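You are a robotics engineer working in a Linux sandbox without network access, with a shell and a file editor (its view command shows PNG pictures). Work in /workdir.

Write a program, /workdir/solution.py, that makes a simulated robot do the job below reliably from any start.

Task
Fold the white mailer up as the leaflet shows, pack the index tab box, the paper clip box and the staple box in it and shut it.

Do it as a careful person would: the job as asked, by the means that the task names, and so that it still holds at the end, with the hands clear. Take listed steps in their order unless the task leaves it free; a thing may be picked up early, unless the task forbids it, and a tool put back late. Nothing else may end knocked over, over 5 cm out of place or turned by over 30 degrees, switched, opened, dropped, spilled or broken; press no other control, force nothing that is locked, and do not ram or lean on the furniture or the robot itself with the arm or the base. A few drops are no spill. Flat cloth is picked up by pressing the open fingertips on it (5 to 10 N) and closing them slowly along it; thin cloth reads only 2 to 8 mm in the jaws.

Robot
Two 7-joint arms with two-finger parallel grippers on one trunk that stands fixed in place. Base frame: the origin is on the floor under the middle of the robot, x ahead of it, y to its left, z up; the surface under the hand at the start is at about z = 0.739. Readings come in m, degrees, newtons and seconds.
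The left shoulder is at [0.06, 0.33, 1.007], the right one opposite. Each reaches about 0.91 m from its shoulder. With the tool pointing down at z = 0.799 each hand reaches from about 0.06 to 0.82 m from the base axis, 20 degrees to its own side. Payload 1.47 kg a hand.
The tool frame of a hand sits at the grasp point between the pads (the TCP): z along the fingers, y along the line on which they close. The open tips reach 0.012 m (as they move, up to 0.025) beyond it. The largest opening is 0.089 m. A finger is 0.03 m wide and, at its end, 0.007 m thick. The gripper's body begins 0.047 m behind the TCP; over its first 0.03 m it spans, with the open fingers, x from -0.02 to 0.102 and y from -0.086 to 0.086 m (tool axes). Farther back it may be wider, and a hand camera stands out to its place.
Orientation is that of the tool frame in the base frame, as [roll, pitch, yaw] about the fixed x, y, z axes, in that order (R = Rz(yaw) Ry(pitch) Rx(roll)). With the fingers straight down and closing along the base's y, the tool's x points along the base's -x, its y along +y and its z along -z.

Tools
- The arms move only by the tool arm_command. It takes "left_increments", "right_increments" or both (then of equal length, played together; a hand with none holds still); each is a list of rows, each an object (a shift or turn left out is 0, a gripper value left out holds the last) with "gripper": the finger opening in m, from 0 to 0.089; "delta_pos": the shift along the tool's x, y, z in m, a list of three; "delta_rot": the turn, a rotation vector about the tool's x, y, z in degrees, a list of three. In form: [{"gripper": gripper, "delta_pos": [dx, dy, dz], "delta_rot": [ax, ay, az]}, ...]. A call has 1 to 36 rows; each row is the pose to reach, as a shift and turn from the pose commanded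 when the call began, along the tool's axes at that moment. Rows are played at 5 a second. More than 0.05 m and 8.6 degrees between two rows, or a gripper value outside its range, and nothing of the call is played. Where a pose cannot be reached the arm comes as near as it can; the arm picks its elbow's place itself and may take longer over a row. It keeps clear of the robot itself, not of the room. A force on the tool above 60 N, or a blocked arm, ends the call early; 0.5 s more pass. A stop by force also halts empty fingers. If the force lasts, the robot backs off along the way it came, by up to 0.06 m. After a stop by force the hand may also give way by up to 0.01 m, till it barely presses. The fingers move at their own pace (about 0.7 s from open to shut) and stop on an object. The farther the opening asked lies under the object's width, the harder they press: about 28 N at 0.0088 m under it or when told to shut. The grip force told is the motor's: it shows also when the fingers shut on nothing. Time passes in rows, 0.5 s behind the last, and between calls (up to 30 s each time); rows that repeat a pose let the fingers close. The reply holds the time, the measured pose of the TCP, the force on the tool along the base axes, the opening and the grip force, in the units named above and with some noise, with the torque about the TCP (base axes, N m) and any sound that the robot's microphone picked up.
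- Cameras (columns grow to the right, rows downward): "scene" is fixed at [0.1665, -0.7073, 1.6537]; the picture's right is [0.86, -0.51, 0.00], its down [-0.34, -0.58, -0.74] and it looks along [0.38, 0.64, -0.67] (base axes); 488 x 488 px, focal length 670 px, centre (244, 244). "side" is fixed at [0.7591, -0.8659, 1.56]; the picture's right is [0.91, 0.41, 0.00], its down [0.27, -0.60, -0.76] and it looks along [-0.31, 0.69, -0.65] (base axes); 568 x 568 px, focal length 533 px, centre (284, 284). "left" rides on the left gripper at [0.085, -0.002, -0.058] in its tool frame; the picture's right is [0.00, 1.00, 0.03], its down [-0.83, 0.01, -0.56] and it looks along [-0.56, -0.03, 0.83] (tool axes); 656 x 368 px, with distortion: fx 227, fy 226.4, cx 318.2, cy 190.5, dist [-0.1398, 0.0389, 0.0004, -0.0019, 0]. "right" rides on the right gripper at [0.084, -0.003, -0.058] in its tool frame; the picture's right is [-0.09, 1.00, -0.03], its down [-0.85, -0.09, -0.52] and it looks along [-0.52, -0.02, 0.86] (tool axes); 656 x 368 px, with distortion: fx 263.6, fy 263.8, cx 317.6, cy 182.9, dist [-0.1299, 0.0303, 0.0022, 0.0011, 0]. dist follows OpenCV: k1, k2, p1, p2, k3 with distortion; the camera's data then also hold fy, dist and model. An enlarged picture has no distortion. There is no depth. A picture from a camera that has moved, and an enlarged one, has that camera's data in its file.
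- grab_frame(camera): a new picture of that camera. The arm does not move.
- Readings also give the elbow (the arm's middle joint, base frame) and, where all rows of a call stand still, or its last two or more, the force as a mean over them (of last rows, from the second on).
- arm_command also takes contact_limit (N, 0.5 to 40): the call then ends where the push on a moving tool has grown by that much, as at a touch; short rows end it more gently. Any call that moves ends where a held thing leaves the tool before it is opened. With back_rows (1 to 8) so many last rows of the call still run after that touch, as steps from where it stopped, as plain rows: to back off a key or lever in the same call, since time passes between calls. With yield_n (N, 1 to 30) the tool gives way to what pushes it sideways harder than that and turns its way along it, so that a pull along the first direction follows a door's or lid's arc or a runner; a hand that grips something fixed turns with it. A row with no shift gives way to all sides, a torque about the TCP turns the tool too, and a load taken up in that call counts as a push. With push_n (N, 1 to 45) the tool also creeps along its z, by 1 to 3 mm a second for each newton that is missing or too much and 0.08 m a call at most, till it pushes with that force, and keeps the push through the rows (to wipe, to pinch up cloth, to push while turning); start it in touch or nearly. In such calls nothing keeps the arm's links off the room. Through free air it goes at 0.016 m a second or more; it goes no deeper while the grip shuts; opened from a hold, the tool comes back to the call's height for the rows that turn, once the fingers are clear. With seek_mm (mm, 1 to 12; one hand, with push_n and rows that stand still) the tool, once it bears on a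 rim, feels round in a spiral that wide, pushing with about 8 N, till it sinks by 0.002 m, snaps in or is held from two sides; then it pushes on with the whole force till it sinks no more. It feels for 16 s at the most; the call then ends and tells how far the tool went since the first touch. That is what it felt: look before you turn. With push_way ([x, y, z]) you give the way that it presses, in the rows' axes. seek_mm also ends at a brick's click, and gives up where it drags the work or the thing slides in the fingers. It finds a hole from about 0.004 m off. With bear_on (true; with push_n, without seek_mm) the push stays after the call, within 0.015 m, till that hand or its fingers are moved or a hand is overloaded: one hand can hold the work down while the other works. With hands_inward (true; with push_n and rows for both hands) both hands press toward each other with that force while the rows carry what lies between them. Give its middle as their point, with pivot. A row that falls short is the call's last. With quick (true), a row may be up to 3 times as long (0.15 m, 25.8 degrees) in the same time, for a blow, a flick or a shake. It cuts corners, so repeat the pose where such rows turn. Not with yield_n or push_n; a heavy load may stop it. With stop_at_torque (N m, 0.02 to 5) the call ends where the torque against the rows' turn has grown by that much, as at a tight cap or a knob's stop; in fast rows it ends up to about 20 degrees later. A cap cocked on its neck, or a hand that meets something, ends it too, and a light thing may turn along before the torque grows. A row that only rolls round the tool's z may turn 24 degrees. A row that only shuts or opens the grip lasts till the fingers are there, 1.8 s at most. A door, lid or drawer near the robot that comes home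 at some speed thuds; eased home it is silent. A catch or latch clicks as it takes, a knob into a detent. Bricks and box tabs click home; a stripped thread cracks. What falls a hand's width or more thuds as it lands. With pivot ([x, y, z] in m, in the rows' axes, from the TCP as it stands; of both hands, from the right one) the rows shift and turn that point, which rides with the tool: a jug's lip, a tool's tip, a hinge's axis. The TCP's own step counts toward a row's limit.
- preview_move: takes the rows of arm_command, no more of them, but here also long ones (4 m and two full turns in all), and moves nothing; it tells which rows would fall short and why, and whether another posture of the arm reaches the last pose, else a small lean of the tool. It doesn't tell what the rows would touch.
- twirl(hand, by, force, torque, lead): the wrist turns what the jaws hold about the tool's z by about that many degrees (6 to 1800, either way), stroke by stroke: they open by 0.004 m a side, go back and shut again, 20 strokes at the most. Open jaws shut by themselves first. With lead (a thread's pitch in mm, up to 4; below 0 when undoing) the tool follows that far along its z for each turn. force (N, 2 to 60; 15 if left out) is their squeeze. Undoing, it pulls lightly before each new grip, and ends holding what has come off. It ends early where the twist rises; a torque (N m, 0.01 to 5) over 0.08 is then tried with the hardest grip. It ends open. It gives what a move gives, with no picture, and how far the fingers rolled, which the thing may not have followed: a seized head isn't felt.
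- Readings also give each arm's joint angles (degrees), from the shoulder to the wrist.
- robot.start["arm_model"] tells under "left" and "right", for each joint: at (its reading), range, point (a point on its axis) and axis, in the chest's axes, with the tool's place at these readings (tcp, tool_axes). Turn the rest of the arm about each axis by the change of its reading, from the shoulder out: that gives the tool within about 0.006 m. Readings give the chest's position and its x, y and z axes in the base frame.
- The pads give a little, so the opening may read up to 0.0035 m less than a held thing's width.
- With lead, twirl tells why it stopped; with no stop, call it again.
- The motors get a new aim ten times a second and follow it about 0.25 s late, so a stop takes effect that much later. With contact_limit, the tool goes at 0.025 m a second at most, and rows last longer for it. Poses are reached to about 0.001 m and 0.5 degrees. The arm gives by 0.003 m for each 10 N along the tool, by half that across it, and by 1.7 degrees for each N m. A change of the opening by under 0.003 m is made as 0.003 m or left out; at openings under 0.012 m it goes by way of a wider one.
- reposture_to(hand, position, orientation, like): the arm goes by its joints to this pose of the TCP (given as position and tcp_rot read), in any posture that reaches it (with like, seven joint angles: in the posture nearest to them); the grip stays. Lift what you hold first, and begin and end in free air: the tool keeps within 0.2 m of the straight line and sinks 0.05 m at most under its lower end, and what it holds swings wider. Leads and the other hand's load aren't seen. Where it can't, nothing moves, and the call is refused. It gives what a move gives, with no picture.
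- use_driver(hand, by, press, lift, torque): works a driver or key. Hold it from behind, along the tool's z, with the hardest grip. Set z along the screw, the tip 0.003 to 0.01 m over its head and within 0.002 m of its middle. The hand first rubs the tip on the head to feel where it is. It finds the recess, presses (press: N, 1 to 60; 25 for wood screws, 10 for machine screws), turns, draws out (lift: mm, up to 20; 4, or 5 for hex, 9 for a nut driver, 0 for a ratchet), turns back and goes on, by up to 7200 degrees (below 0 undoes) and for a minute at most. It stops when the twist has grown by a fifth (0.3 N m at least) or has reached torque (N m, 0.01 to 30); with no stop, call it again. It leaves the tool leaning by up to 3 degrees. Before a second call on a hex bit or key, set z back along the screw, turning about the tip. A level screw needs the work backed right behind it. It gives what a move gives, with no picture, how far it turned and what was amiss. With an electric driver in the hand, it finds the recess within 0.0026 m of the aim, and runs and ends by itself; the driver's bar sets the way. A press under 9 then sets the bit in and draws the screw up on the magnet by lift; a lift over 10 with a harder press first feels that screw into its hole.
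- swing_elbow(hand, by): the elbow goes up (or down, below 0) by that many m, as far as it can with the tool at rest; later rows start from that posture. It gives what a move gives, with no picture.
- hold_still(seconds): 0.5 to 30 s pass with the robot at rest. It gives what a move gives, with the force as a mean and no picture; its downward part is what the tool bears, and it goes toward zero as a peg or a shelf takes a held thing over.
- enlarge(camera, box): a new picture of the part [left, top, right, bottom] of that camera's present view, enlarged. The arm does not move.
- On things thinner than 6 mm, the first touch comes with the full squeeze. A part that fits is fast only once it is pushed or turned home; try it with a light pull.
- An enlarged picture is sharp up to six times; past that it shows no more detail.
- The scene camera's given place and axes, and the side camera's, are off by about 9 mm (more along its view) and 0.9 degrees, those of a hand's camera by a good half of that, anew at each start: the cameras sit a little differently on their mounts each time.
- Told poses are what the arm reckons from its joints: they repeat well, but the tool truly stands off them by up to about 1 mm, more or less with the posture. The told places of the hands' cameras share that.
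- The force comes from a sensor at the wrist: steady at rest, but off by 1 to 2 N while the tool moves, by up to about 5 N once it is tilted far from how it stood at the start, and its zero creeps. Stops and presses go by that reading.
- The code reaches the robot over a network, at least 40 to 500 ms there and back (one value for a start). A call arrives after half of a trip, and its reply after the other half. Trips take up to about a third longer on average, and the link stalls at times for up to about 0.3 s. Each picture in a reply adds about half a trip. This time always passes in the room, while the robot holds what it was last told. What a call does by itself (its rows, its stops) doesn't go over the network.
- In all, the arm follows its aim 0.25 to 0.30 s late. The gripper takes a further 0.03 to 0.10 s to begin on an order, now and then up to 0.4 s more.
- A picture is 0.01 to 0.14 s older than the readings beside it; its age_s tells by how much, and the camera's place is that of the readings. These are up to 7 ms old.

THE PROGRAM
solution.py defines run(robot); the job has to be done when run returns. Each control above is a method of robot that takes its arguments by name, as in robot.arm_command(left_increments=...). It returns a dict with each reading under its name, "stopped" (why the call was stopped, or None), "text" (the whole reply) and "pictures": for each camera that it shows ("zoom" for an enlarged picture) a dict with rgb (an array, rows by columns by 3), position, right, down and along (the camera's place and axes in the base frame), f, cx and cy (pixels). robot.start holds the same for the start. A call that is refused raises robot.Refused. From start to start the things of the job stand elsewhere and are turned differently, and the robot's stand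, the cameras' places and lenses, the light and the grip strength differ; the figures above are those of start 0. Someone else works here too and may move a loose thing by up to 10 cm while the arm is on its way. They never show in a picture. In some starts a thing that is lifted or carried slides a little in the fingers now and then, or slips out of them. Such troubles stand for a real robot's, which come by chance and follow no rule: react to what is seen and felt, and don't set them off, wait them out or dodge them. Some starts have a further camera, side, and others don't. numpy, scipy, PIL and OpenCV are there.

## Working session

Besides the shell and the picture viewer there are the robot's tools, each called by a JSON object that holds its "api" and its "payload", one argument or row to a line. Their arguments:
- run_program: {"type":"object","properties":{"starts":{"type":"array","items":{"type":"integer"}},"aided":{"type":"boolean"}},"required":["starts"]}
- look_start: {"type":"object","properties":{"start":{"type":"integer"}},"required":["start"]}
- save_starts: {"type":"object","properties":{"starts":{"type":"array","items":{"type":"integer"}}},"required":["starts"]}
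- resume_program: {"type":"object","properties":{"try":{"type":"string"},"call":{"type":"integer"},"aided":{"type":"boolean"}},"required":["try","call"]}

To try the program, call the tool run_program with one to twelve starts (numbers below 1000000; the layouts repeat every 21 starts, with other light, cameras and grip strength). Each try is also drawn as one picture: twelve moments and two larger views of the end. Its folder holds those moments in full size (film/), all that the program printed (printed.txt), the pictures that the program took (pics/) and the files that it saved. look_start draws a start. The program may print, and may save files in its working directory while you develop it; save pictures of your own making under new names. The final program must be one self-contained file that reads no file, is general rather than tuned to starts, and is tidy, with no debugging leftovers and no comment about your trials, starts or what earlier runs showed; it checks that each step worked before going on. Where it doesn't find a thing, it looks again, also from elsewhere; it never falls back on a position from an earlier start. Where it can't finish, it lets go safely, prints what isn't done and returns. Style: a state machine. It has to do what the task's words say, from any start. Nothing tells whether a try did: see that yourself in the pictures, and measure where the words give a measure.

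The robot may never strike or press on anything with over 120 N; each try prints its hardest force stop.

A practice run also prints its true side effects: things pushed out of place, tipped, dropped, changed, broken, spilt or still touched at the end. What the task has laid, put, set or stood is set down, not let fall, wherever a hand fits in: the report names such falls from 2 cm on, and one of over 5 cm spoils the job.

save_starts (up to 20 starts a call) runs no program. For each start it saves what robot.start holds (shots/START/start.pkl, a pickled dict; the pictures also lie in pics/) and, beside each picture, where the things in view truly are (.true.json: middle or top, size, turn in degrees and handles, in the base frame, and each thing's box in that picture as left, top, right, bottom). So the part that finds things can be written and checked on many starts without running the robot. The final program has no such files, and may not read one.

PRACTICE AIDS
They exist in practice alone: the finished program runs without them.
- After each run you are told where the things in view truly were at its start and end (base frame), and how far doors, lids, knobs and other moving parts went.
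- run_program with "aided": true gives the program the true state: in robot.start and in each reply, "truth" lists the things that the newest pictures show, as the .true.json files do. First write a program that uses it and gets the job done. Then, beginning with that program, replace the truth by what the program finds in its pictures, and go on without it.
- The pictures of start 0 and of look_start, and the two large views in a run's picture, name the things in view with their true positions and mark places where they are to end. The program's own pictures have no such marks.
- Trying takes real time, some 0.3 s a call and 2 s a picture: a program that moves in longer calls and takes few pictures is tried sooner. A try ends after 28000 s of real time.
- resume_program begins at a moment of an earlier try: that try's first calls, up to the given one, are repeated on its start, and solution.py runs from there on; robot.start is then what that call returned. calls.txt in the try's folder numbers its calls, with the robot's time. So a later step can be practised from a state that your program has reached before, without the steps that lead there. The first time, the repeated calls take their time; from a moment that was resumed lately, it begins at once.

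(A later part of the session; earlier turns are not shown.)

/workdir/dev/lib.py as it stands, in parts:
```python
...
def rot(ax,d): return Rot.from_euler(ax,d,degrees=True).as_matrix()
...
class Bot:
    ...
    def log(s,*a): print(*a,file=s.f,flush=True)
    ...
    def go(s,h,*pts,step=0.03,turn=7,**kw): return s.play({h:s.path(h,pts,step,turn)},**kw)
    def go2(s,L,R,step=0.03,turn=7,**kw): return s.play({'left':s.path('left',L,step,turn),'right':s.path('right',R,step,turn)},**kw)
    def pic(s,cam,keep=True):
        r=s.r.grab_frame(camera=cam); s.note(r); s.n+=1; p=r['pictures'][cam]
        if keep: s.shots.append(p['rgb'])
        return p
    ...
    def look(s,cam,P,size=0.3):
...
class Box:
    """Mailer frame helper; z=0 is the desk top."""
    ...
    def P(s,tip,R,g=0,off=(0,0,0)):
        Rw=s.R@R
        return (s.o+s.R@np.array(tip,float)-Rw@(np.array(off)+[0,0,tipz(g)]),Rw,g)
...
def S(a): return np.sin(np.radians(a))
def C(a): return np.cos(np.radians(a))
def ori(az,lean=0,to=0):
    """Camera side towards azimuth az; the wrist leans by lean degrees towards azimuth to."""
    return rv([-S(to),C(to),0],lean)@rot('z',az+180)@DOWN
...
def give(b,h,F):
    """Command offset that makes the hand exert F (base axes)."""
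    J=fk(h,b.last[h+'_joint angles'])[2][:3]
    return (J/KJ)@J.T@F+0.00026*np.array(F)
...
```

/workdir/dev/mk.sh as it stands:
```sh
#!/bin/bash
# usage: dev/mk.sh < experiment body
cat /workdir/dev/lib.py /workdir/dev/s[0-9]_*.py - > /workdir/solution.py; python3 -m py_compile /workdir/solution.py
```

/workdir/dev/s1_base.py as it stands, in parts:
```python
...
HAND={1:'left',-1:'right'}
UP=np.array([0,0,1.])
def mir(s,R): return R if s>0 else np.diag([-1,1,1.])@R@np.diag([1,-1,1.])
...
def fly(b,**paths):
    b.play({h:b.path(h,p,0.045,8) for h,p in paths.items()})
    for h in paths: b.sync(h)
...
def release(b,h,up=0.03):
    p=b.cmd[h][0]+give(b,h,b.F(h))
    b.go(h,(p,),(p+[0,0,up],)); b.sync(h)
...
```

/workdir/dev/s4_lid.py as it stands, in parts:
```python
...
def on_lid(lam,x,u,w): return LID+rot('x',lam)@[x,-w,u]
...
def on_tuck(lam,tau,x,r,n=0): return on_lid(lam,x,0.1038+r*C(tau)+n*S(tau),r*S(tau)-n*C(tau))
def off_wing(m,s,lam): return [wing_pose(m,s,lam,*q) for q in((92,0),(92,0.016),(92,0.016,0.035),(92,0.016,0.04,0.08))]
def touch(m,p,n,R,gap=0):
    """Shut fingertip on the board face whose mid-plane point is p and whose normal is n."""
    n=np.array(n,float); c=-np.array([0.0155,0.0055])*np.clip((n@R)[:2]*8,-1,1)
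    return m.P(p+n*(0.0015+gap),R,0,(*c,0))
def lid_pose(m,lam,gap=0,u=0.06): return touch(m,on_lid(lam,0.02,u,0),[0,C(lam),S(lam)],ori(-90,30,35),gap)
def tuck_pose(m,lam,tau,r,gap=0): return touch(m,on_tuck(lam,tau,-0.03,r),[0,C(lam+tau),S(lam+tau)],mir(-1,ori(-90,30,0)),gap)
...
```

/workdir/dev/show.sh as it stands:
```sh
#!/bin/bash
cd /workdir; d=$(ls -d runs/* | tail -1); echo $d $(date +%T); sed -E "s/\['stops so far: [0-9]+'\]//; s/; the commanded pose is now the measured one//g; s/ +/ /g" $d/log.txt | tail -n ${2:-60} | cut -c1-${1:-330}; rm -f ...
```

{"api": "resume_program", "payload": {
  "try": "052_start16",
  "call": 192,
  "aided": true
}}

```text
start 16: the program ran to its end; ended at 347 s after 23 calls; force stops 0; side effects: starter box flap is still touched; picture: runs/053_start16/film.png
truly, at the start (base frame, m): white mailer middle [0.547, 0.064, 0.747], turned 75.0 degrees; index tab box middle [0.861, -0.062, 0.754], turned -39.0 degrees; white mailer inside top [0.543, 0.065, 0.749], turned 75.0 degrees; paper clip box middle [0.587, 0.354, 0.754], turned 56.0 degrees; staple box middle [0.793, -0.363, 0.754], turned -168.0 degrees; white mailer right outer wall middle [0.58, 0.185, 0.747], turned to -0.0 degrees (shut 90.0, open 0.0); white mailer right wall top middle [0.59, 0.22, 0.747], turned to 0.0 degrees (shut 90.0, open 0.0); white mailer right back ear middle [0.495, 0.196, 0.747], turned to 0.0 degrees (shut 90.0, open 0.0); white mailer right inner wall middle [0.599, 0.254, 0.747], turned to 0.0 degrees (shut 90.0, open 0.0); white mailer right front ear middle [0.659, 0.151, 0.747], turned to -0.0 degrees (shut 90.0, open 0.0); white mailer right lid wing middle [0.409, 0.211, 0.747], turned to 0.0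 degrees (shut 90.0, open 0.0); white mailer back wall middle [0.463, 0.087, 0.747], turned to -0.0 degrees (shut 90.0, open 0.0); white mailer front wall middle [0.63, 0.041, 0.747], turned to 0.0 degrees (shut 90.0, open 0.0); white mailer left inner wall middle [0.495, -0.126, 0.747], turned to 0.0 degrees (shut 90.0, open 0.0); white mailer lid middle [0.381, 0.109, 0.747], turned to -0.0 degrees (shut 90.0, open 0.0); white mailer left wall top middle [0.504, -0.092, 0.747], turned to 0.0 degrees (shut 90.0, open 0.0)
truly, at the end (base frame, m): white mailer middle [0.516, -0.062, 0.747], turned 56.0 degrees; index tab box middle [0.861, -0.062, 0.754], turned -39.0 degrees; white mailer inside top [0.513, -0.06, 0.749], turned 56.0 degrees; paper clip box middle [0.587, 0.354, 0.754], turned 56.0 degrees; staple box middle [0.793, -0.363, 0.754], turned -168.0 degrees; white mailer lid middle [0.487, -0.043, 0.862], turned to 19.2 degrees (shut 90.0, open 0.0); white mailer tuck flap middle [0.526, -0.068, 0.914], turned to 62.5 degrees (shut 90.0, open 0.0); white mailer left lid wing middle [0.448, -0.133, 0.855], turned to 51.7 degrees (shut 90.0, open 0.0); white mailer right lid wing middle [0.555, 0.027, 0.855], turned to 53.3 degrees (shut 90.0, open 0.0); white mailer left wall top middle [0.466, -0.137, 0.812], turned to 93.6 degrees (shut 90.0, open 0.0); white mailer front wall middle [0.561, -0.092, 0.779], turned to 89.5 degrees (shut 90.0, open 0.0); white mailer left inner wall middle [0.468, -0.134, 0.78], turned to 85.7 degrees (shut 90.0, open 0.0); white mailer left outer wall middle [0.464, -0.14, 0.78], turned to 89.6 degrees (shut 90.0, open 0.0); white mailer right wall top middle [0.566, 0.013, 0.812], turned to 93.1 degrees (shut 90.0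, open 0.0); white mailer back wall middle [0.472, -0.033, 0.78], turned to 90.7 degrees (shut 90.0, open 0.0); white mailer right inner wall middle [0.564, 0.01, 0.78], turned to 86.3 degrees (shut 90.0, open 0.0)
truly, parts that move: white mailer right outer wall turns from 90 (shut) to 0 (open) degrees: -0 at the start, -0 to 89.6 on the way, 89.6 at the end; white mailer right wall top turns from 90 (shut) to 0 (open) degrees: 0 at the start, 0 to 93.2 on the way, 93.1 at the end; white mailer right back ear turns from 90 (shut) to 0 (open) degrees: 0 at the start, 0 to 0 on the way, 0 at the end; white mailer right inner wall turns from 90 (shut) to 0 (open) degrees: 0 at the start, 0 to 86.3 on the way, 86.3 at the end; white mailer right front ear turns from 90 (shut) to 0 (open) degrees: -0 at the start, -0 to -0 on the way, -0 at the end; white mailer right lid wing turns from 90 (shut) to 0 (open) degrees: 0 at the start, 0 to 88.1 on the way, 53.3 at the end; white mailer back wall turns from 90 (shut) to 0 (open) degrees: -0 at the start, -0 to 91.2 on the way, 90.7 at the end; white mailer front wall turns from 90 (shut) to 0 (open) degrees: 0 at the start, 0 to 89.5 on the way, 89.5 at the end
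```

```bash
cd /workdir && dev/show.sh
```

```text
runs/053_start16 18:42:15
[ 0.449 -0.002 0.746] 86.0
#2 t=314.2 L(-13.6 29.1 94.9) e(1.7 -0.0 4.1) F(-0.2 1.6 8.8) | bw=91 fw=90 llw=88 low=90 lwt=94 l=44 riw=86 rlw=88 row=90 rwt=93 tf=38
#3 t=318.4 R(-1.1 -123.9 103.5) e(0.2 -1.2 0.4) F(-0.1 0.0 0.2) o39.6 | 
 pic 0 liw=86
#6 t=320.4 L(-14.0 34.5 94.7) e(-1.7 -0.2 1.1) F(-5.0 2.0 7.7) R(-0.6 -93.1 81.9) e(3.0 -0.9 2.2) F(5.3 -1.0 1.1) o39.6 | lfe=90 l=38 tf=56
 pic 1 
#8 t=322.2 L(-14.8 42.1 100.2) e(-6.0 -1.5 4.1) F(-15.8 5.1 17.3) R(-2.5 -57.7 68.7) e(3.8 -2.8 -0.8) F(8.5 -1.9 -3.0) o39.6 | llw=80 l=20 rlw=79 tf=104
 pic 2 
[0.458, -0.007, 0.747] 86.0
#10 t=324.2 L(-16.7 26.7 98.4) e(-5.0 -2.5 13.8) F(-16.3 6.4 29.8) R(0.4 -69.9 70.1) e(0.1 0.4 0.6) F(2.3 0.6 0.7) o39.6 | llw=53 rlw=55 tf=110
 pic 3 
#12 t=327.4 R(-148.7 -98.7 120.0) e(-1.2 1.3 0.1) F(-0.1 0.0 0.2) o39.6 | tf=61
 pic 4 
#14 t=329.7 L(-4.5 -24.0 77.2) e(-0.9 0.3 -1.4) F(-0.4 0.3 -0.1) | rlw=53
 pic 5 
#16 t=330.8 L(1.1 -31.4 71.8) e(-0.1 0.6 -0.2) F(-1.8 0.9 1.9) | 
#17 t=331.7 L(1.3 -31.3 67.5) e(-0.2 0.8 -0.5) F(-1.4 1.1 1.1) | 
#18 t=332.8 L(1.2 -31.2 62.4) e(-0.3 0.7 -1.5) F(-1.6 1.2 1.3) | l=19 tf=62
 pic 6 
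#20 t=335.4 L(0.1 -31.9 150.3) e(0.3 -0.5 -1.6) F(-0.3 0.2 0.0) | 
 pic 7 
 pic 8 
```

View /tmp/m.png

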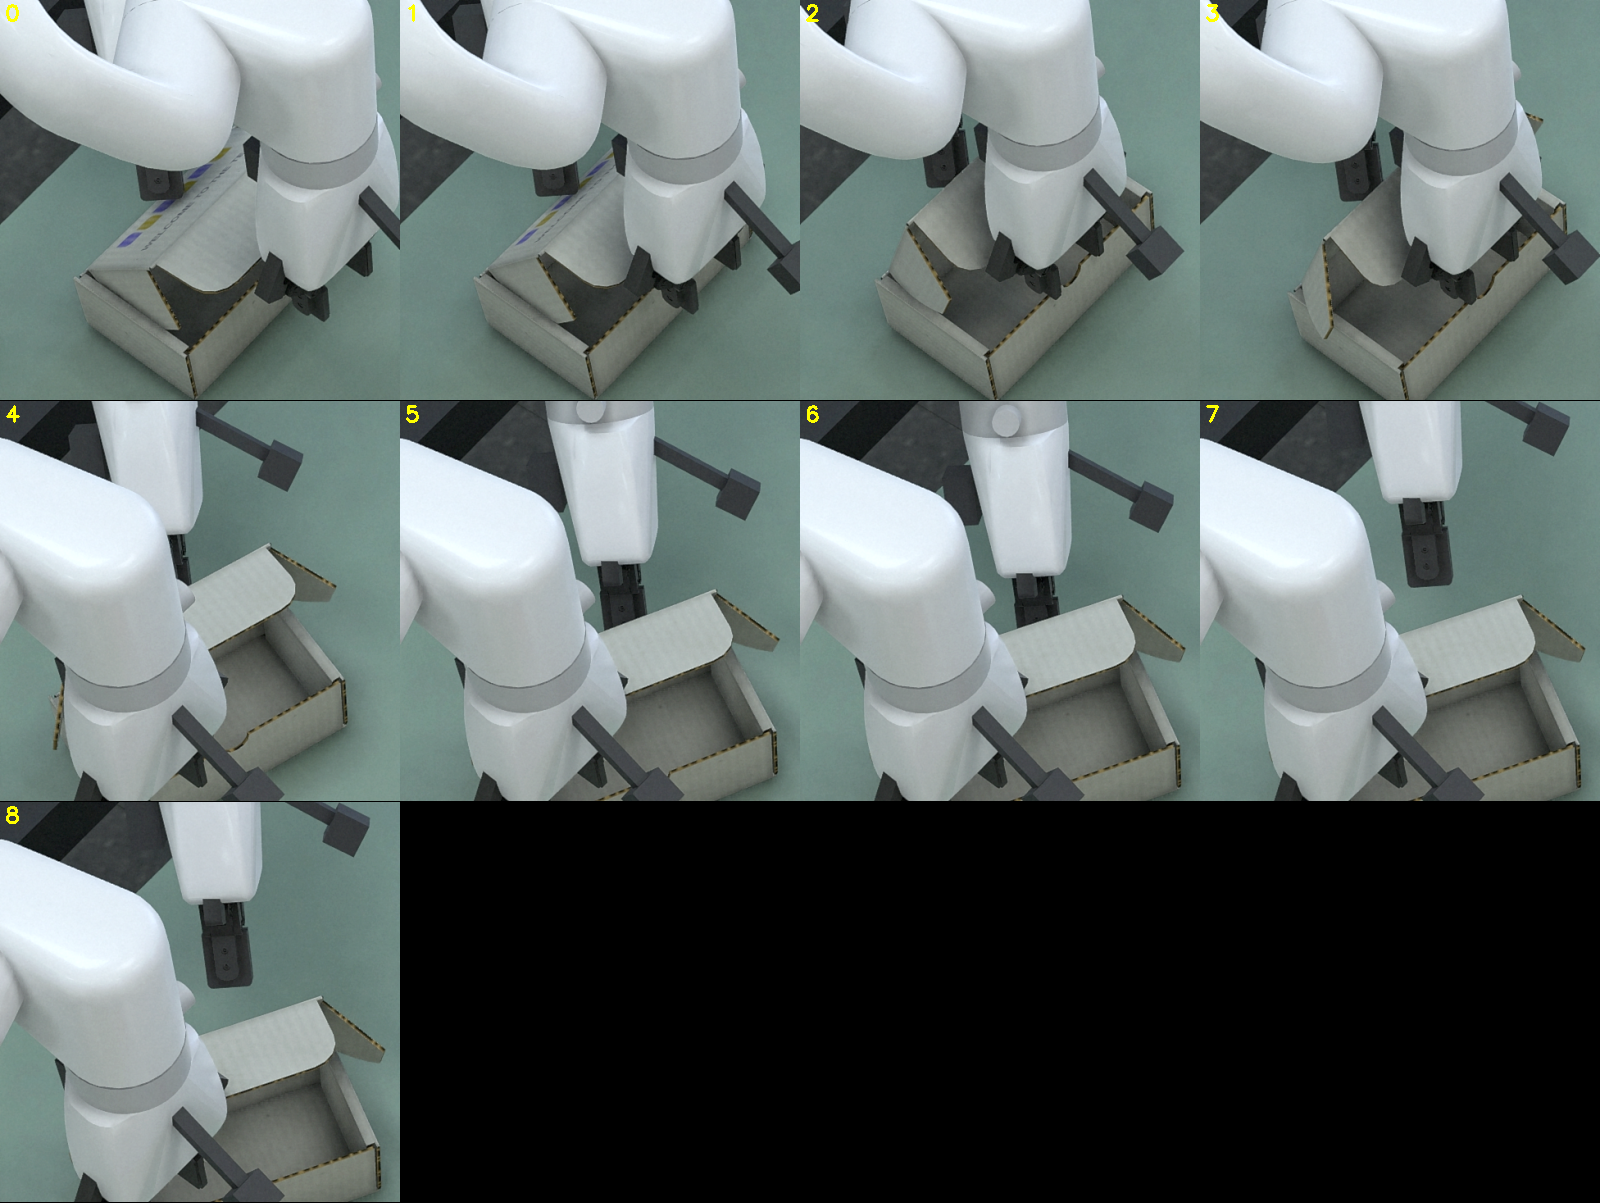

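```bash
cd /workdir
python3 - <<'EOF'
s=open('dev/s4_lid.py').read()
i=s.index("def lid_pose")
s=s[:i]+'''def lid_pose(m,lam,gap=0,u=0.075,x=-0.04): return touch(m,on_lid(lam,x,u,0),[0,C(lam),S(lam)],rot('x',lam-90)@mir(-1,ori(-90,50,0)),gap)
def tuck_pose(m,lam,tau,r,gap=0): return touch(m,on_tuck(lam,tau,0.0,r),[0,C(lam+tau),S(lam+tau)],ori(-90,15,-40),gap)
def shut(b,m,lam=42,top=80):
    h='right'; P=lambda t,g,x=-0.058: m.P(on_tuck(lam,t,x,0.034),rot('x',lam+t)@mir(-1,ori(180,90,0)),g)
    see=lambda: b.look('scene',m.o+UP*0.07,0.3)
    #b.go(h,*off_wing(m,-1,lam)); fly(b,right=[P(0,0.05,-0.16),P(0,0.05,-0.1)]); b.pic(h)
    #b.go(h,P(0,0.05),P(0,0),P(0,0))
    b.go('left',*off_wing(m,1,lam))
    fly(b,left=[m.P([0.16,-0.06,0.17],ori(-90,15,-40))])
    b.go(h,*[P(t,0) for t in np.linspace(8,top,11)]); see()
    fly(b,left=[tuck_pose(m,lam,top,0.045,0.03)]); b.go('left',tuck_pose(m,lam,top,0.045,0.005),tuck_pose(m,lam,top,0.045)); see()
    b.go(h,P(top,0.014)); b.go(h,P(top,0.014,-0.1)); see()
    fly(b,right=[P(top-20,0.014,-0.12),lid_pose(m,lam,0.03,x=-0.11),lid_pose(m,lam,0.02)]); b.go(h,lid_pose(m,lam)); see()
    keys=[(44,88,.045),(46,96,.045),(48,104,.045),(50,111,.045)]
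    b.go2([tuck_pose(m,*k) for k in keys],[lid_pose(m,k[0]) for k in keys]); see();  b.log(b.T['white mailer']['centre'],b.T['white mailer']['yaw'])
    keys=[(54,112,.045),(58,112,.044),(62,111,.038),(66,107,.032)]
    b.go2([tuck_pose(m,*k) for k in keys],[lid_pose(m,k[0],-0.002) for k in keys]); see()
    b.go('left',tuck_pose(m,66,100,0.03,0.02),m.P([0.13,-0.1,0.13],ori(-90,15,-40))); see()
    b.go(h,*[lid_pose(m,a,-0.002) for a in(70,75,80,85)]); see()
    b.go(h,lid_pose(m,90,-0.002)); b.go(h,lid_pose(m,90,-0.005)); b.go(h,lid_pose(m,90,-0.009)); see()
    b.go(h,lid_pose(m,90),lid_pose(m,90,0.08,x=-0.15)); see(); b.r.hold_still(seconds=10); b.look('side',m.o+UP*0.07,0.3)
'''
open('dev/s4_lid.py','w').write(s)
EOF
dev/mk.sh <<'EOF'
def ex(b):
    b.pic('scene',False); m=Box(b); b.log(m.o,b.T['white mailer']['yaw']); m.o=np.array([.451,-.002,.746]); m.R=rot('z',86)
    b.g={h:0. for h in H}
    shut(b,m)
EOF
```

```text
(no output)
```

{"api": "resume_program", "payload": {
  "try": "051_start16",
  "call": 181,
  "aided": true
}}

```text
start 16: the program ran to its end; ended at 338 s after 32 calls; force stops 0; side effects: starter box flap is still touched; picture: runs/054_start16/film.png
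truly, at the start (base frame, m): white mailer middle [0.547, 0.064, 0.747], turned 75.0 degrees; index tab box middle [0.861, -0.062, 0.754], turned -39.0 degrees; white mailer inside top [0.543, 0.065, 0.749], turned 75.0 degrees; paper clip box middle [0.587, 0.354, 0.754], turned 56.0 degrees; staple box middle [0.793, -0.363, 0.754], turned -168.0 degrees; white mailer right outer wall middle [0.58, 0.185, 0.747], turned to -0.0 degrees (shut 90.0, open 0.0); white mailer right wall top middle [0.59, 0.22, 0.747], turned to 0.0 degrees (shut 90.0, open 0.0); white mailer right back ear middle [0.495, 0.196, 0.747], turned to 0.0 degrees (shut 90.0, open 0.0); white mailer right inner wall middle [0.599, 0.254, 0.747], turned to 0.0 degrees (shut 90.0, open 0.0); white mailer right front ear middle [0.659, 0.151, 0.747], turned to -0.0 degrees (shut 90.0, open 0.0); white mailer right lid wing middle [0.409, 0.211, 0.747], turned to 0.0 degrees (shut 90.0, open 0.0); white mailer back wall middle [0.463, 0.087, 0.747], turned to -0.0 degrees (shut 90.0, open 0.0); white mailer front wall middle [0.63, 0.041, 0.747], turned to 0.0 degrees (shut 90.0, open 0.0); white mailer left inner wall middle [0.495, -0.126, 0.747], turned to 0.0 degrees (shut 90.0, open 0.0); white mailer lid middle [0.381, 0.109, 0.747], turned to -0.0 degrees (shut 90.0, open 0.0); white mailer left wall top middle [0.504, -0.092, 0.747], turned to 0.0 degrees (shut 90.0, open 0.0)
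truly, at the end (base frame, m): white mailer middle [0.269, -0.081, 0.861], turned 83.0 degrees; index tab box middle [0.861, -0.062, 0.754], turned -39.0 degrees; white mailer inside top [0.271, -0.079, 0.864], turned 83.0 degrees; paper clip box middle [0.587, 0.354, 0.754], turned 56.0 degrees; staple box middle [0.793, -0.363, 0.754], turned -168.0 degrees; white mailer tuck flap middle [0.46, -0.105, 0.86], turned to -29.2 degrees (shut 90.0, open 0.0); white mailer left lid wing middle [0.368, -0.164, 0.927], turned to 53.4 degrees (shut 90.0, open 0.0); white mailer lid middle [0.387, -0.082, 0.878], turned to 20.2 degrees (shut 90.0, open 0.0); white mailer left wall top middle [0.324, -0.162, 0.914], turned to 93.8 degrees (shut 90.0, open 0.0); white mailer left inner wall middle [0.293, -0.153, 0.914], turned to 85.6 degrees (shut 90.0, open 0.0); white mailer left outer wall middle [0.292, -0.158, 0.918], turned to 89.6 degrees (shut 90.0, open 0.0); white mailer left front ear middle [0.285, -0.174, 0.893], turned to 89.5 degrees (shut 90.0, open 0.0); white mailer back wall middle [0.311, -0.054, 0.899], turned to 90.6 degrees (shut 90.0, open 0.0); white mailer front wall middle [0.29, -0.121, 0.817], turned to 89.5 degrees (shut 90.0, open 0.0); white mailer right lid wing middle [0.391, -0.009, 0.804], turned to 26.6 degrees (shut 90.0, open 0.0); white mailer right wall top middle [0.341, -0.025, 0.797], turned to 93.1 degrees (shut 90.0, open 0.0)
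truly, parts that move: white mailer right outer wall turns from 90 (shut) to 0 (open) degrees: -0 at the start, -0 to 89.6 on the way, 89.6 at the end; white mailer right wall top turns from 90 (shut) to 0 (open) degrees: 0 at the start, 0 to 93.2 on the way, 93.1 at the end; white mailer right back ear turns from 90 (shut) to 0 (open) degrees: 0 at the start, 0 to 0 on the way, 0 at the end; white mailer right inner wall turns from 90 (shut) to 0 (open) degrees: 0 at the start, 0 to 86.3 on the way, 86.3 at the end; white mailer right front ear turns from 90 (shut) to 0 (open) degrees: -0 at the start, -0 to 89.5 on the way, 89.5 at the end; white mailer right lid wing turns from 90 (shut) to 0 (open) degrees: 0 at the start, 0 to 96.7 on the way, 26.6 at the end; white mailer back wall turns from 90 (shut) to 0 (open) degrees: -0 at the start, -0 to 91.2 on the way, 90.6 at the end; white mailer front wall turns from 90 (shut) to 0 (open) degrees: 0 at the start, 0 to 89.5 on the way, 89.5 at the end
```

```bash
cd /workdir && dev/show.sh
```

```text
runs/054_start16 18:45:44
[ 0.447 -0.002 0.746] 86.0
#2 t=295.3 L(160.6 -40.8 120.2) e(-1.0 -0.5 -1.4) F(0.2 0.5 -0.2) o16.0 | lfe=90 liw=86 llw=88 low=90 lwt=94 l=40 rfe=90 rlw=88 row=90 rwt=93
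#3 t=297.2 L(160.0 -59.3 169.1) e(-0.7 0.2 -0.9) F(-0.2 0.3 -0.2) | fw=89
#4 t=302.4 R(-57.8 -41.7 126.3) e(-0.4 -0.0 0.2) F(-1.0 2.3 1.1) o3.2 | bw=91 llw=80 l=21 rlw=80 tf=8
 pic 0 
#7 t=305.3 L(-5.0 -83.6 146.6) e(-0.0 0.7 1.1) F(-0.3 0.5 -0.3) | 
#8 t=306.4 L(-6.0 -67.5 119.5) e(-0.4 -0.3 -0.6) F(-0.2 0.5 -0.1) | 
 pic 1 
#10 t=307.7 R(-59.1 -42.0 126.2) e(-0.2 -1.1 0.1) F(-0.9 2.2 0.6) o14.8 | 
#11 t=308.8 R(-100.2 -42.3 126.4) e(0.1 -0.2 0.3) F(-1.1 2.3 0.6) o15.1 | 
 pic 2 
#13 t=312.6 R(-36.5 25.8 141.4) e(-1.0 -0.3 1.4) F(-0.5 -0.3 3.9) o3.2 | llw=54 rlw=56 tf=-81
#14 t=313.4 R(-36.4 9.8 125.5) e(0.2 -0.2 -0.9) F(-1.1 0.6 2.8) o3.2 | l=17 tf=-90
 pic 3 lbe=90
#16 t=315.2 L(-4.0 -54.6 89.8) e(-0.4 -0.3 0.0) F(0.0 0.1 0.0) R(-37.2 1.1 118.6) e(0.9 -1.0 -0.8) F(0.2 1.4 2.1) o3.2 | 
 pic 4 riw=86
[0.328, 0.111, 0.858] 57.0
#18 t=316.9 L(-2.0 -60.5 74.7) e(0.8 -0.0 -0.7) F(2.7 -0.7 -2.1) R(-36.3 -12.2 102.7) e(1.1 -0.4 1.7) F(-2.1 1.0 5.7) o4.4 | l=20 rlw=45 tf=-83
 pic 5 
#20 t=319.8 L(128.5 -99.4 128.9) e(-0.8 -1.5 -1.1) F(0.0 0.2 -0.1) | 
 pic 6 
#22 t=321.8 R(-37.8 -20.4 76.9) e(1.7 -1.9 -0.2) F(-0.5 0.7 3.1) o5.6 | rlw=34
 pic 7 
#24 t=322.9 R(-37.7 -20.5 71.6) e(1.3 -1.8 0.9) F(0.2 0.9 2.8) o6.0 | rlw=31 tf=-80
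#25 t=323.8 R(-38.3 -21.7 68.4) e(2.4 -2.5 0.7) F(0.2 0.3 3.2) o6.0 | rlw=33
#26 t=324.7 R(-38.7 -21.7 65.0) e(2.3 -2.9 1.4) F(0.6 -0.5 3.5) o6.5 | 
 pic 8 
#28 t=326.8 R(-147.2 -19.0 151.8) e(-0.0 -0.9 -0.7) F(-0.8 1.4 -0.7) o3.2 | rlw=27 tf=-29
 pic 9 
 pic 10 
```

View /tmp/m.png

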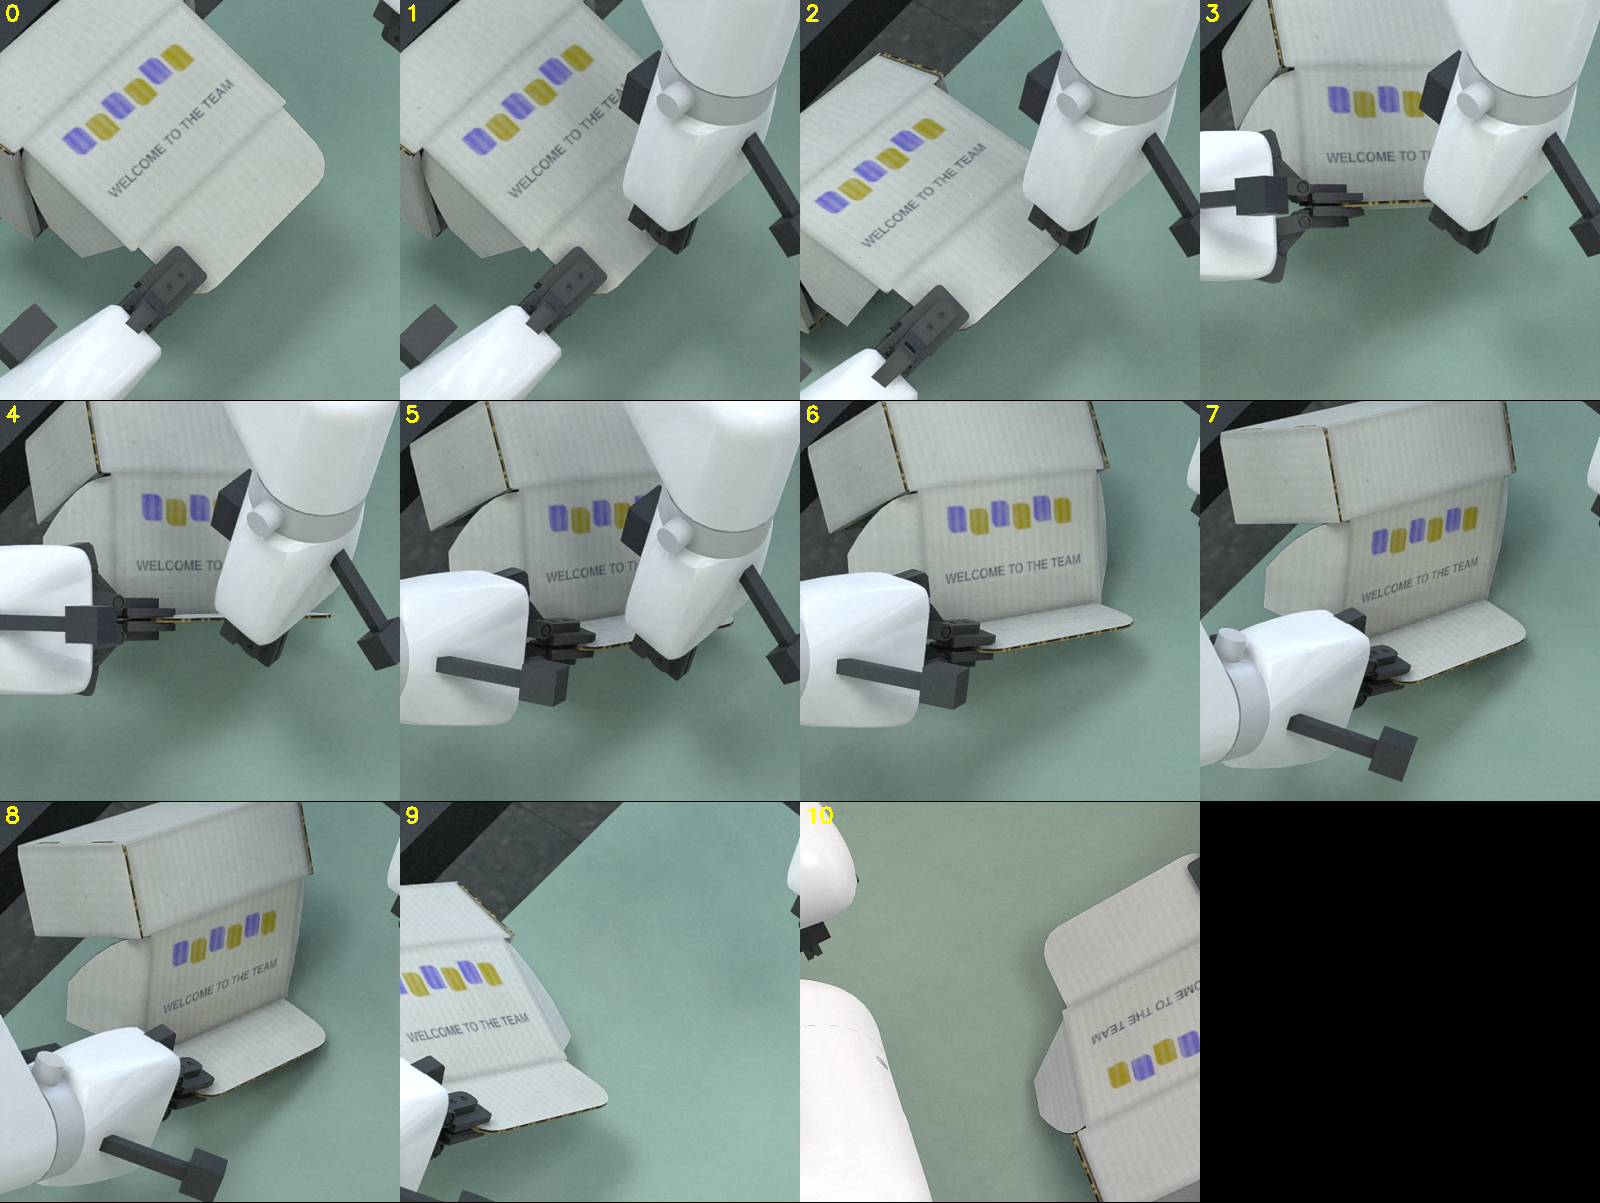

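```bash
cd /workdir
python3 - <<'EOF'
s=open('dev/s4_lid.py').read()
i=s.index("def lid_pose")
s=s[:i]+'''def lid_pose(m,lam,gap=0,u=0.085,x=0.0): return touch(m,on_lid(lam,x,u,0),[0,C(lam),S(lam)],ori(0),gap)
def saddle(m,lam,tau,u,r,gap=0,x=0.01):
    A=on_lid(lam,x,u,-0.0015); B=on_tuck(lam,tau,x,r,0.0015); d=B-A
    R=rot('x',np.degrees(np.arctan2(-d[1],d[2]))-90)@ori(0)
    return m.P((A+B)/2-R[:,2]*gap,R,np.linalg.norm(d))
def hold_wall(b,m,s,N=20):
    h=HAND[s]; R=mir(s,ori(-90,50,0)); P=lambda gap,dx=0: touch(m,np.array([s*(0.0925+dx),-0.015,0.0665]),UP,R,gap)
    fly(b,**{h:[(*P(0.03,0.03)[:2],b.g[h]),P(0.012,0.004)]}); b.go(h,P(0.002))
    b.go(h,(P(0)[0]+give(b,h,[0,0,-N]),),step=0.005)
def shut(b,m,lam=42,top=80):
    h='right'; P=lambda t,g,x=-0.058: m.P(on_tuck(lam,t,x,0.034),rot('x',lam+t)@mir(-1,ori(180,90,0)),g)
    see=lambda: b.look('side',m.o+UP*0.07,0.3)
    #b.go(h,*off_wing(m,-1,lam)); fly(b,right=[P(0,0.05,-0.16),P(0,0.05,-0.1)]); b.pic(h)
    #b.go(h,P(0,0.05),P(0,0),P(0,0))
    b.go('left',*off_wing(m,1,lam))
    fly(b,left=[m.P([0.17,-0.02,0.18],ori(-45)),saddle(m,lam,0,0.055,0.036,0.04,0.08),saddle(m,lam,0,0.055,0.036,0.015)]); b.go('left',saddle(m,lam,0,0.055,0.036)); b.pic('left')
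    T=np.linspace(8,top,11)
    b.go2([saddle(m,lam,max(0,t-8),0.055,0.036) for t in T],[P(t,0) for t in T],turn=8); see()
    b.go('left',saddle(m,lam,top,0.055,0.042))
    b.go(h,P(top,0.014)); b.go(h,P(top,0.014,-0.1)); b.pic(h)
    hold_wall(b,m,-1); see()
    b.go('left',*[saddle(m,*k) for k in[(44,88,.055,.042),(46,96,.055,.042),(48,104,.055,.042),(50,111,.055,.042)]]); b.pic(h); see();  b.log(b.T['white mailer']['centre'],b.T['white mailer']['yaw'])
    b.go('left',*[saddle(m,*k) for k in[(54,112,.057,.042),(58,112,.059,.04),(62,111,.06,.037),(67,107,.06,.032)]]); b.pic(h)
    b.go('left',saddle(m,67,95,.058,.032),saddle(m,67,95,.058,.032,0.04)); b.pic(h)
    fly(b,left=[lid_pose(m,60,0.03),lid_pose(m,60,0.025),lid_pose(m,60,0.02)])
    b.go('left',*[lid_pose(m,a,-0.002) for a in(60,65,70,75,80,85)]); b.pic(h)
    for g in(-0.002,-0.005,-0.009): b.go('left',lid_pose(m,90,g))
    b.pic(h); b.go('left',lid_pose(m,90),lid_pose(m,90,0.08,x=0.15)); release(b,h); see(); b.r.hold_still(seconds=10); see()
'''
open('dev/s4_lid.py','w').write(s)
EOF
dev/mk.sh <<'EOF'
def ex(b):
    b.pic('scene',False); m=Box(b); b.log(m.o,b.T['white mailer']['yaw']); m.o=np.array([.449,-.002,.746]); m.R=rot('z',86)
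    b.g={h:0. for h in H}
    shut(b,m)
EOF
```

```text
(no output)
```

{"api": "resume_program", "payload": {
  "try": "051_start16",
  "call": 181,
  "aided": true
}}

```text
start 16: the program ran to its end; ended at 343 s after 36 calls; force stops 0; side effects: none; picture: runs/055_start16/film.png
truly, at the start (base frame, m): white mailer middle [0.547, 0.064, 0.747], turned 75.0 degrees; index tab box middle [0.861, -0.062, 0.754], turned -39.0 degrees; white mailer inside top [0.543, 0.065, 0.749], turned 75.0 degrees; paper clip box middle [0.587, 0.354, 0.754], turned 56.0 degrees; staple box middle [0.793, -0.363, 0.754], turned -168.0 degrees; white mailer right outer wall middle [0.58, 0.185, 0.747], turned to -0.0 degrees (shut 90.0, open 0.0); white mailer right wall top middle [0.59, 0.22, 0.747], turned to 0.0 degrees (shut 90.0, open 0.0); white mailer right back ear middle [0.495, 0.196, 0.747], turned to 0.0 degrees (shut 90.0, open 0.0); white mailer right inner wall middle [0.599, 0.254, 0.747], turned to 0.0 degrees (shut 90.0, open 0.0); white mailer right front ear middle [0.659, 0.151, 0.747], turned to -0.0 degrees (shut 90.0, open 0.0); white mailer right lid wing middle [0.409, 0.211, 0.747], turned to 0.0 degrees (shut 90.0, open 0.0); white mailer back wall middle [0.463, 0.087, 0.747], turned to -0.0 degrees (shut 90.0, open 0.0); white mailer front wall middle [0.63, 0.041, 0.747], turned to 0.0 degrees (shut 90.0, open 0.0); white mailer left inner wall middle [0.495, -0.126, 0.747], turned to 0.0 degrees (shut 90.0, open 0.0); white mailer lid middle [0.381, 0.109, 0.747], turned to -0.0 degrees (shut 90.0, open 0.0); white mailer left wall top middle [0.504, -0.092, 0.747], turned to 0.0 degrees (shut 90.0, open 0.0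)
truly, at the end (base frame, m): white mailer middle [0.433, -0.002, 0.747], turned 87.0 degrees; index tab box middle [0.861, -0.062, 0.754], turned -39.0 degrees; white mailer inside top [0.429, -0.002, 0.749], turned 87.0 degrees; paper clip box middle [0.587, 0.354, 0.754], turned 56.0 degrees; staple box middle [0.793, -0.363, 0.754], turned -168.0 degrees; white mailer left wall top middle [0.429, -0.092, 0.812], turned to 93.8 degrees (shut 90.0, open 0.0); white mailer left lid wing middle [0.434, -0.085, 0.807], turned to 88.6 degrees (shut 90.0, open 0.0); white mailer left outer wall middle [0.428, -0.095, 0.78], turned to 89.6 degrees (shut 90.0, open 0.0); white mailer left inner wall middle [0.429, -0.088, 0.78], turned to 85.6 degrees (shut 90.0, open 0.0); white mailer lid middle [0.429, -0.002, 0.83], turned to 69.1 degrees (shut 90.0, open 0.0); white mailer tuck flap middle [0.505, -0.005, 0.836], turned to 42.2 degrees (shut 90.0, open 0.0); white mailer right wall top middle [0.437, 0.088, 0.812], turned to 93.1 degrees (shut 90.0, open 0.0); white mailer right lid wing middle [0.441, 0.08, 0.807], turned to 88.6 degrees (shut 90.0, open 0.0); white mailer front wall middle [0.486, -0.004, 0.779], turned to 90.6 degrees (shut 90.0, open 0.0); white mailer right outer wall middle [0.437, 0.092, 0.78], turned to 89.6 degrees (shut 90.0, open 0.0); white mailer back wall middle [0.379, 0.001, 0.78], turned to 91.2 degrees (shut 90.0, open 0.0)
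truly, parts that move: white mailer right outer wall turns from 90 (shut) to 0 (open) degrees: -0 at the start, -0 to 89.6 on the way, 89.6 at the end; white mailer right wall top turns from 90 (shut) to 0 (open) degrees: 0 at the start, 0 to 93.2 on the way, 93.1 at the end; white mailer right back ear turns from 90 (shut) to 0 (open) degrees: 0 at the start, 0 to 0 on the way, 0 at the end; white mailer right inner wall turns from 90 (shut) to 0 (open) degrees: 0 at the start, 0 to 86.2 on the way, 86.2 at the end; white mailer right front ear turns from 90 (shut) to 0 (open) degrees: -0 at the start, -0 to -0 on the way, -0 at the end; white mailer right lid wing turns from 90 (shut) to 0 (open) degrees: 0 at the start, 0 to 96.3 on the way, 88.6 at the end; white mailer back wall turns from 90 (shut) to 0 (open) degrees: -0 at the start, -0 to 91.2 on the way, 91.2 at the end; white mailer front wall turns from 90 (shut) to 0 (open) degrees: 0 at the start, 0 to 90.6 on the way, 90.6 at the end
```

```bash
cd /workdir && dev/show.sh
```

```text
runs/055_start16 18:48:23
[ 0.447 -0.002 0.746] 86.0
#2 t=294.6 L(161.5 -41.8 121.3) e(0.1 0.3 -0.3) F(0.3 0.5 -0.4) o16.0 | fw=89 liw=86 llw=88 low=90 lwt=94 l=40 riw=86 rlw=88 row=90 rwt=93
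#3 t=299.1 L(11.0 3.3 149.7) e(-0.1 1.0 -0.7) F(-0.3 0.2 0.0) o84.8 | bw=91
#4 t=300.8 L(8.5 -7.0 141.5) e(-1.1 -1.4 1.1) F(-0.4 0.3 -0.3) o84.8 | 
#6 t=304.2 L(8.6 -11.8 121.1) e(-1.6 -1.1 1.2) F(-2.1 0.8 0.2) o70.7 R(-58.7 -42.6 126.7) e(0.3 -0.9 0.6) F(0.8 1.5 1.8) o3.2 | tf=76
 pic 1 
#9 t=305.6 L(8.9 -13.4 117.3) e(-1.6 -0.9 1.4) F(-3.4 1.6 1.4) o71.2 | 
#10 t=306.7 R(-58.3 -42.5 126.6) e(0.4 -0.3 0.5) F(-1.1 2.2 0.9) o13.9 | l=45 tf=64
#11 t=307.8 R(-100.8 -41.8 126.5) e(-0.4 -0.7 0.4) F(-1.0 2.3 0.9) o13.9 | 
#13 t=310.9 R(-94.2 -14.4 84.5) e(-0.5 -1.2 0.3) F(-0.8 1.2 -0.1) | lfe=90
#14 t=312.7 R(-88.9 -14.9 74.4) e(-0.2 0.1 0.2) F(-0.6 0.3 -0.4) | tf=63
#15 t=314.0 R(-89.2 -13.7 69.9) e(2.5 1.2 8.0) F(-1.2 1.6 13.2) | 
 pic 3 
#17 t=316.5 L(8.6 -12.1 101.4) e(0.0 -1.3 2.4) F(2.2 0.9 1.7) o54.4 stopped in row 4 (left hand): the held thing left the tool | l=52 tf=95
#18 t=317.4 L(8.6 -12.4 101.0) e(0.3 -1.4 1.9) F(2.3 0.0 4.1) o54.7 | 
 pic 5 
[0.436, -0.003, 0.747] 86.0
#21 t=319.4 L(9.0 -19.6 85.2) e(-1.8 -0.9 0.9) F(-2.1 1.1 4.1) o50.8 | l=64
#23 t=321.3 L(10.1 -33.1 123.2) e(-0.4 0.1 -0.0) F(0.0 0.0 0.3) o55.9 | l=53 tf=54
#25 t=323.0 L(0.1 -1.2 128.2) e(-0.2 0.1 0.1) F(-0.7 1.1 2.2) | 
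#26 t=324.9 L(-0.6 -24.9 74.4) e(-0.0 -0.6 0.5) F(-1.4 -0.3 2.2) | l=85
#28 t=326.1 L(-0.5 -27.5 71.8) e(-1.4 -0.4 5.3) F(-6.6 4.8 12.7) | tf=41
#29 t=327.0 L(-0.4 -28.6 71.3) e(-0.3 -0.4 7.8) F(-7.6 5.5 16.3) | l=87 tf=37
#30 t=327.9 L(-0.5 -29.2 70.9) e(0.2 -0.5 11.4) F(-8.6 6.7 23.1) | tf=29
#32 t=330.4 L(149.4 -27.9 147.8) e(-1.2 -0.5 -0.7) F(-0.2 0.2 -0.1) | l=69 tf=42
#33 t=331.7 R(-88.5 -13.0 101.5) e(2.5 0.8 7.7) F(-0.9 1.2 -0.3) | 
 pic 10 
 pic 11 
```

View /tmp/m.png

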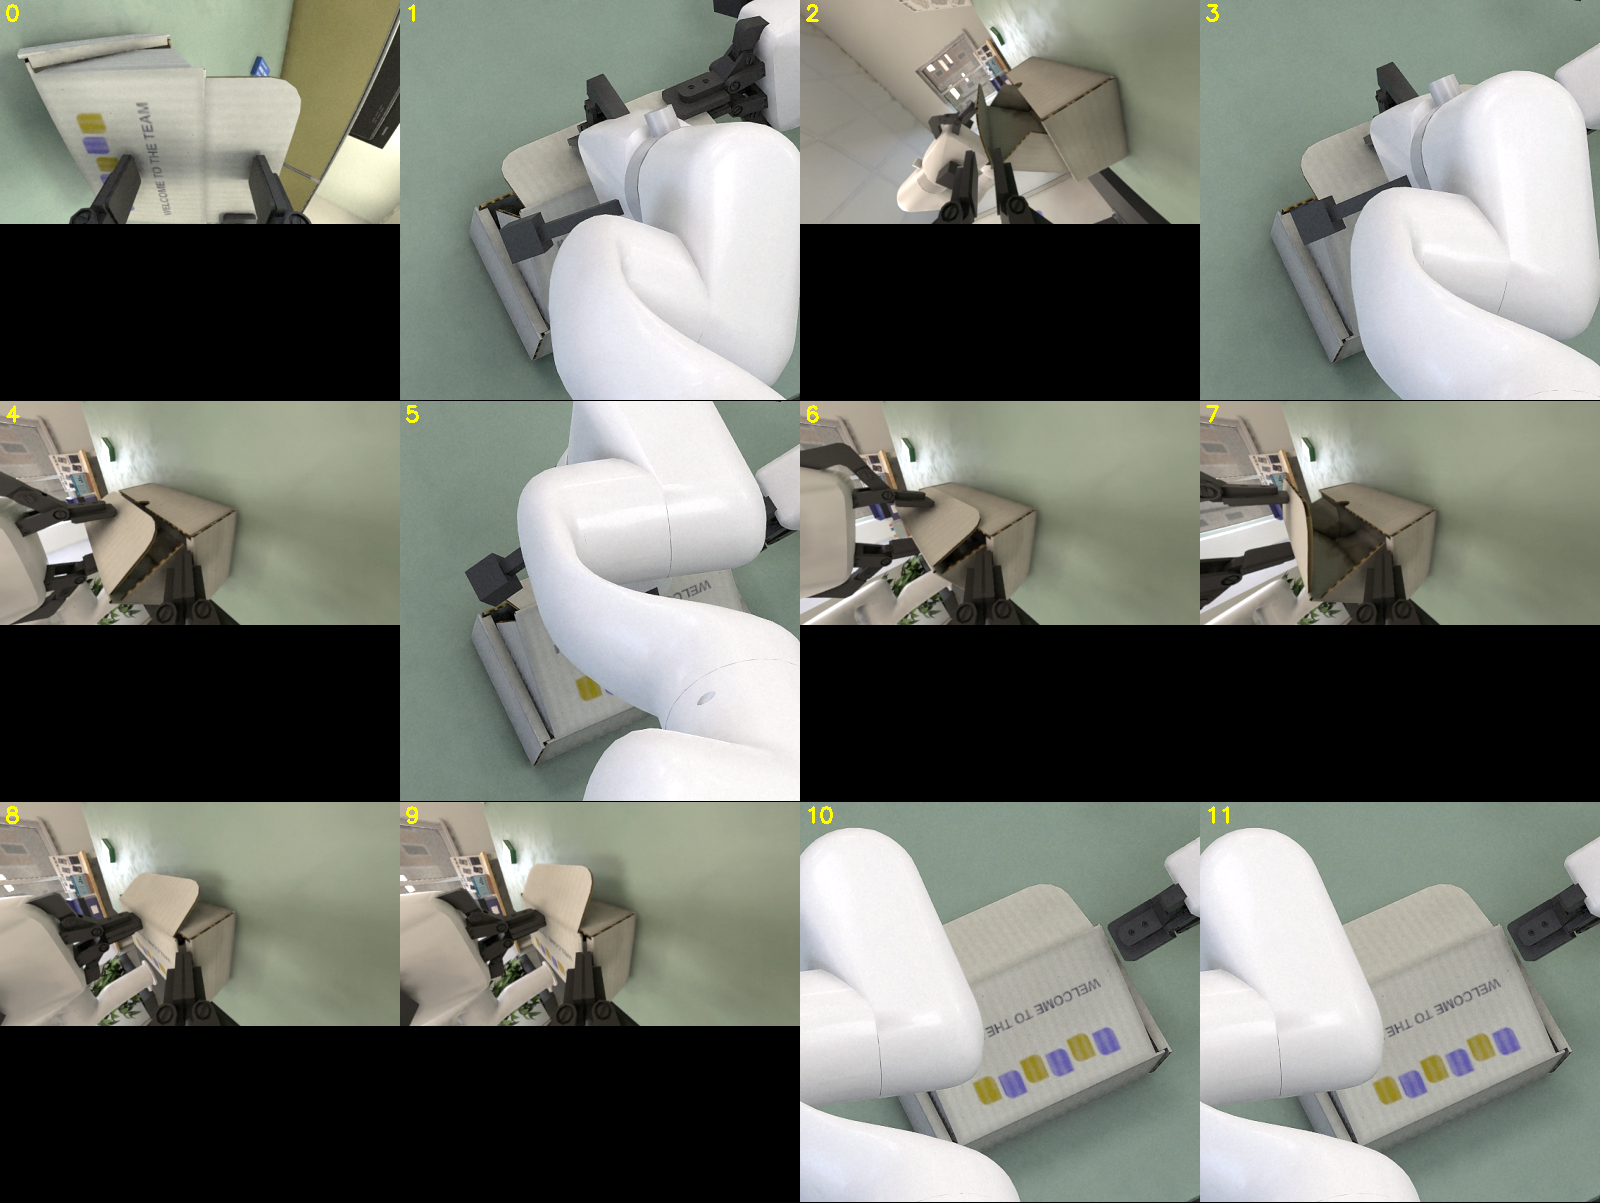

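```bash
cd /workdir
python3 - <<'EOF'
s=open('dev/s4_lid.py').read()
s=s.replace("""    hold_wall(b,m,-1); see()
""","""    hold_wall(b,m,-1); see()
def shut2(b,m):
    h='right'; see=lambda: b.look('side',m.o+UP*0.07,0.3)
""")
open('dev/s4_lid.py','w').write(s)
EOF
dev/mk.sh <<'EOF'
def ex(b):
    b.pic('scene',False); m=Box(b); b.log(m.o,b.T['white mailer']['yaw'])
    shut2(b,m)
EOF
```

```text
(no output)
```

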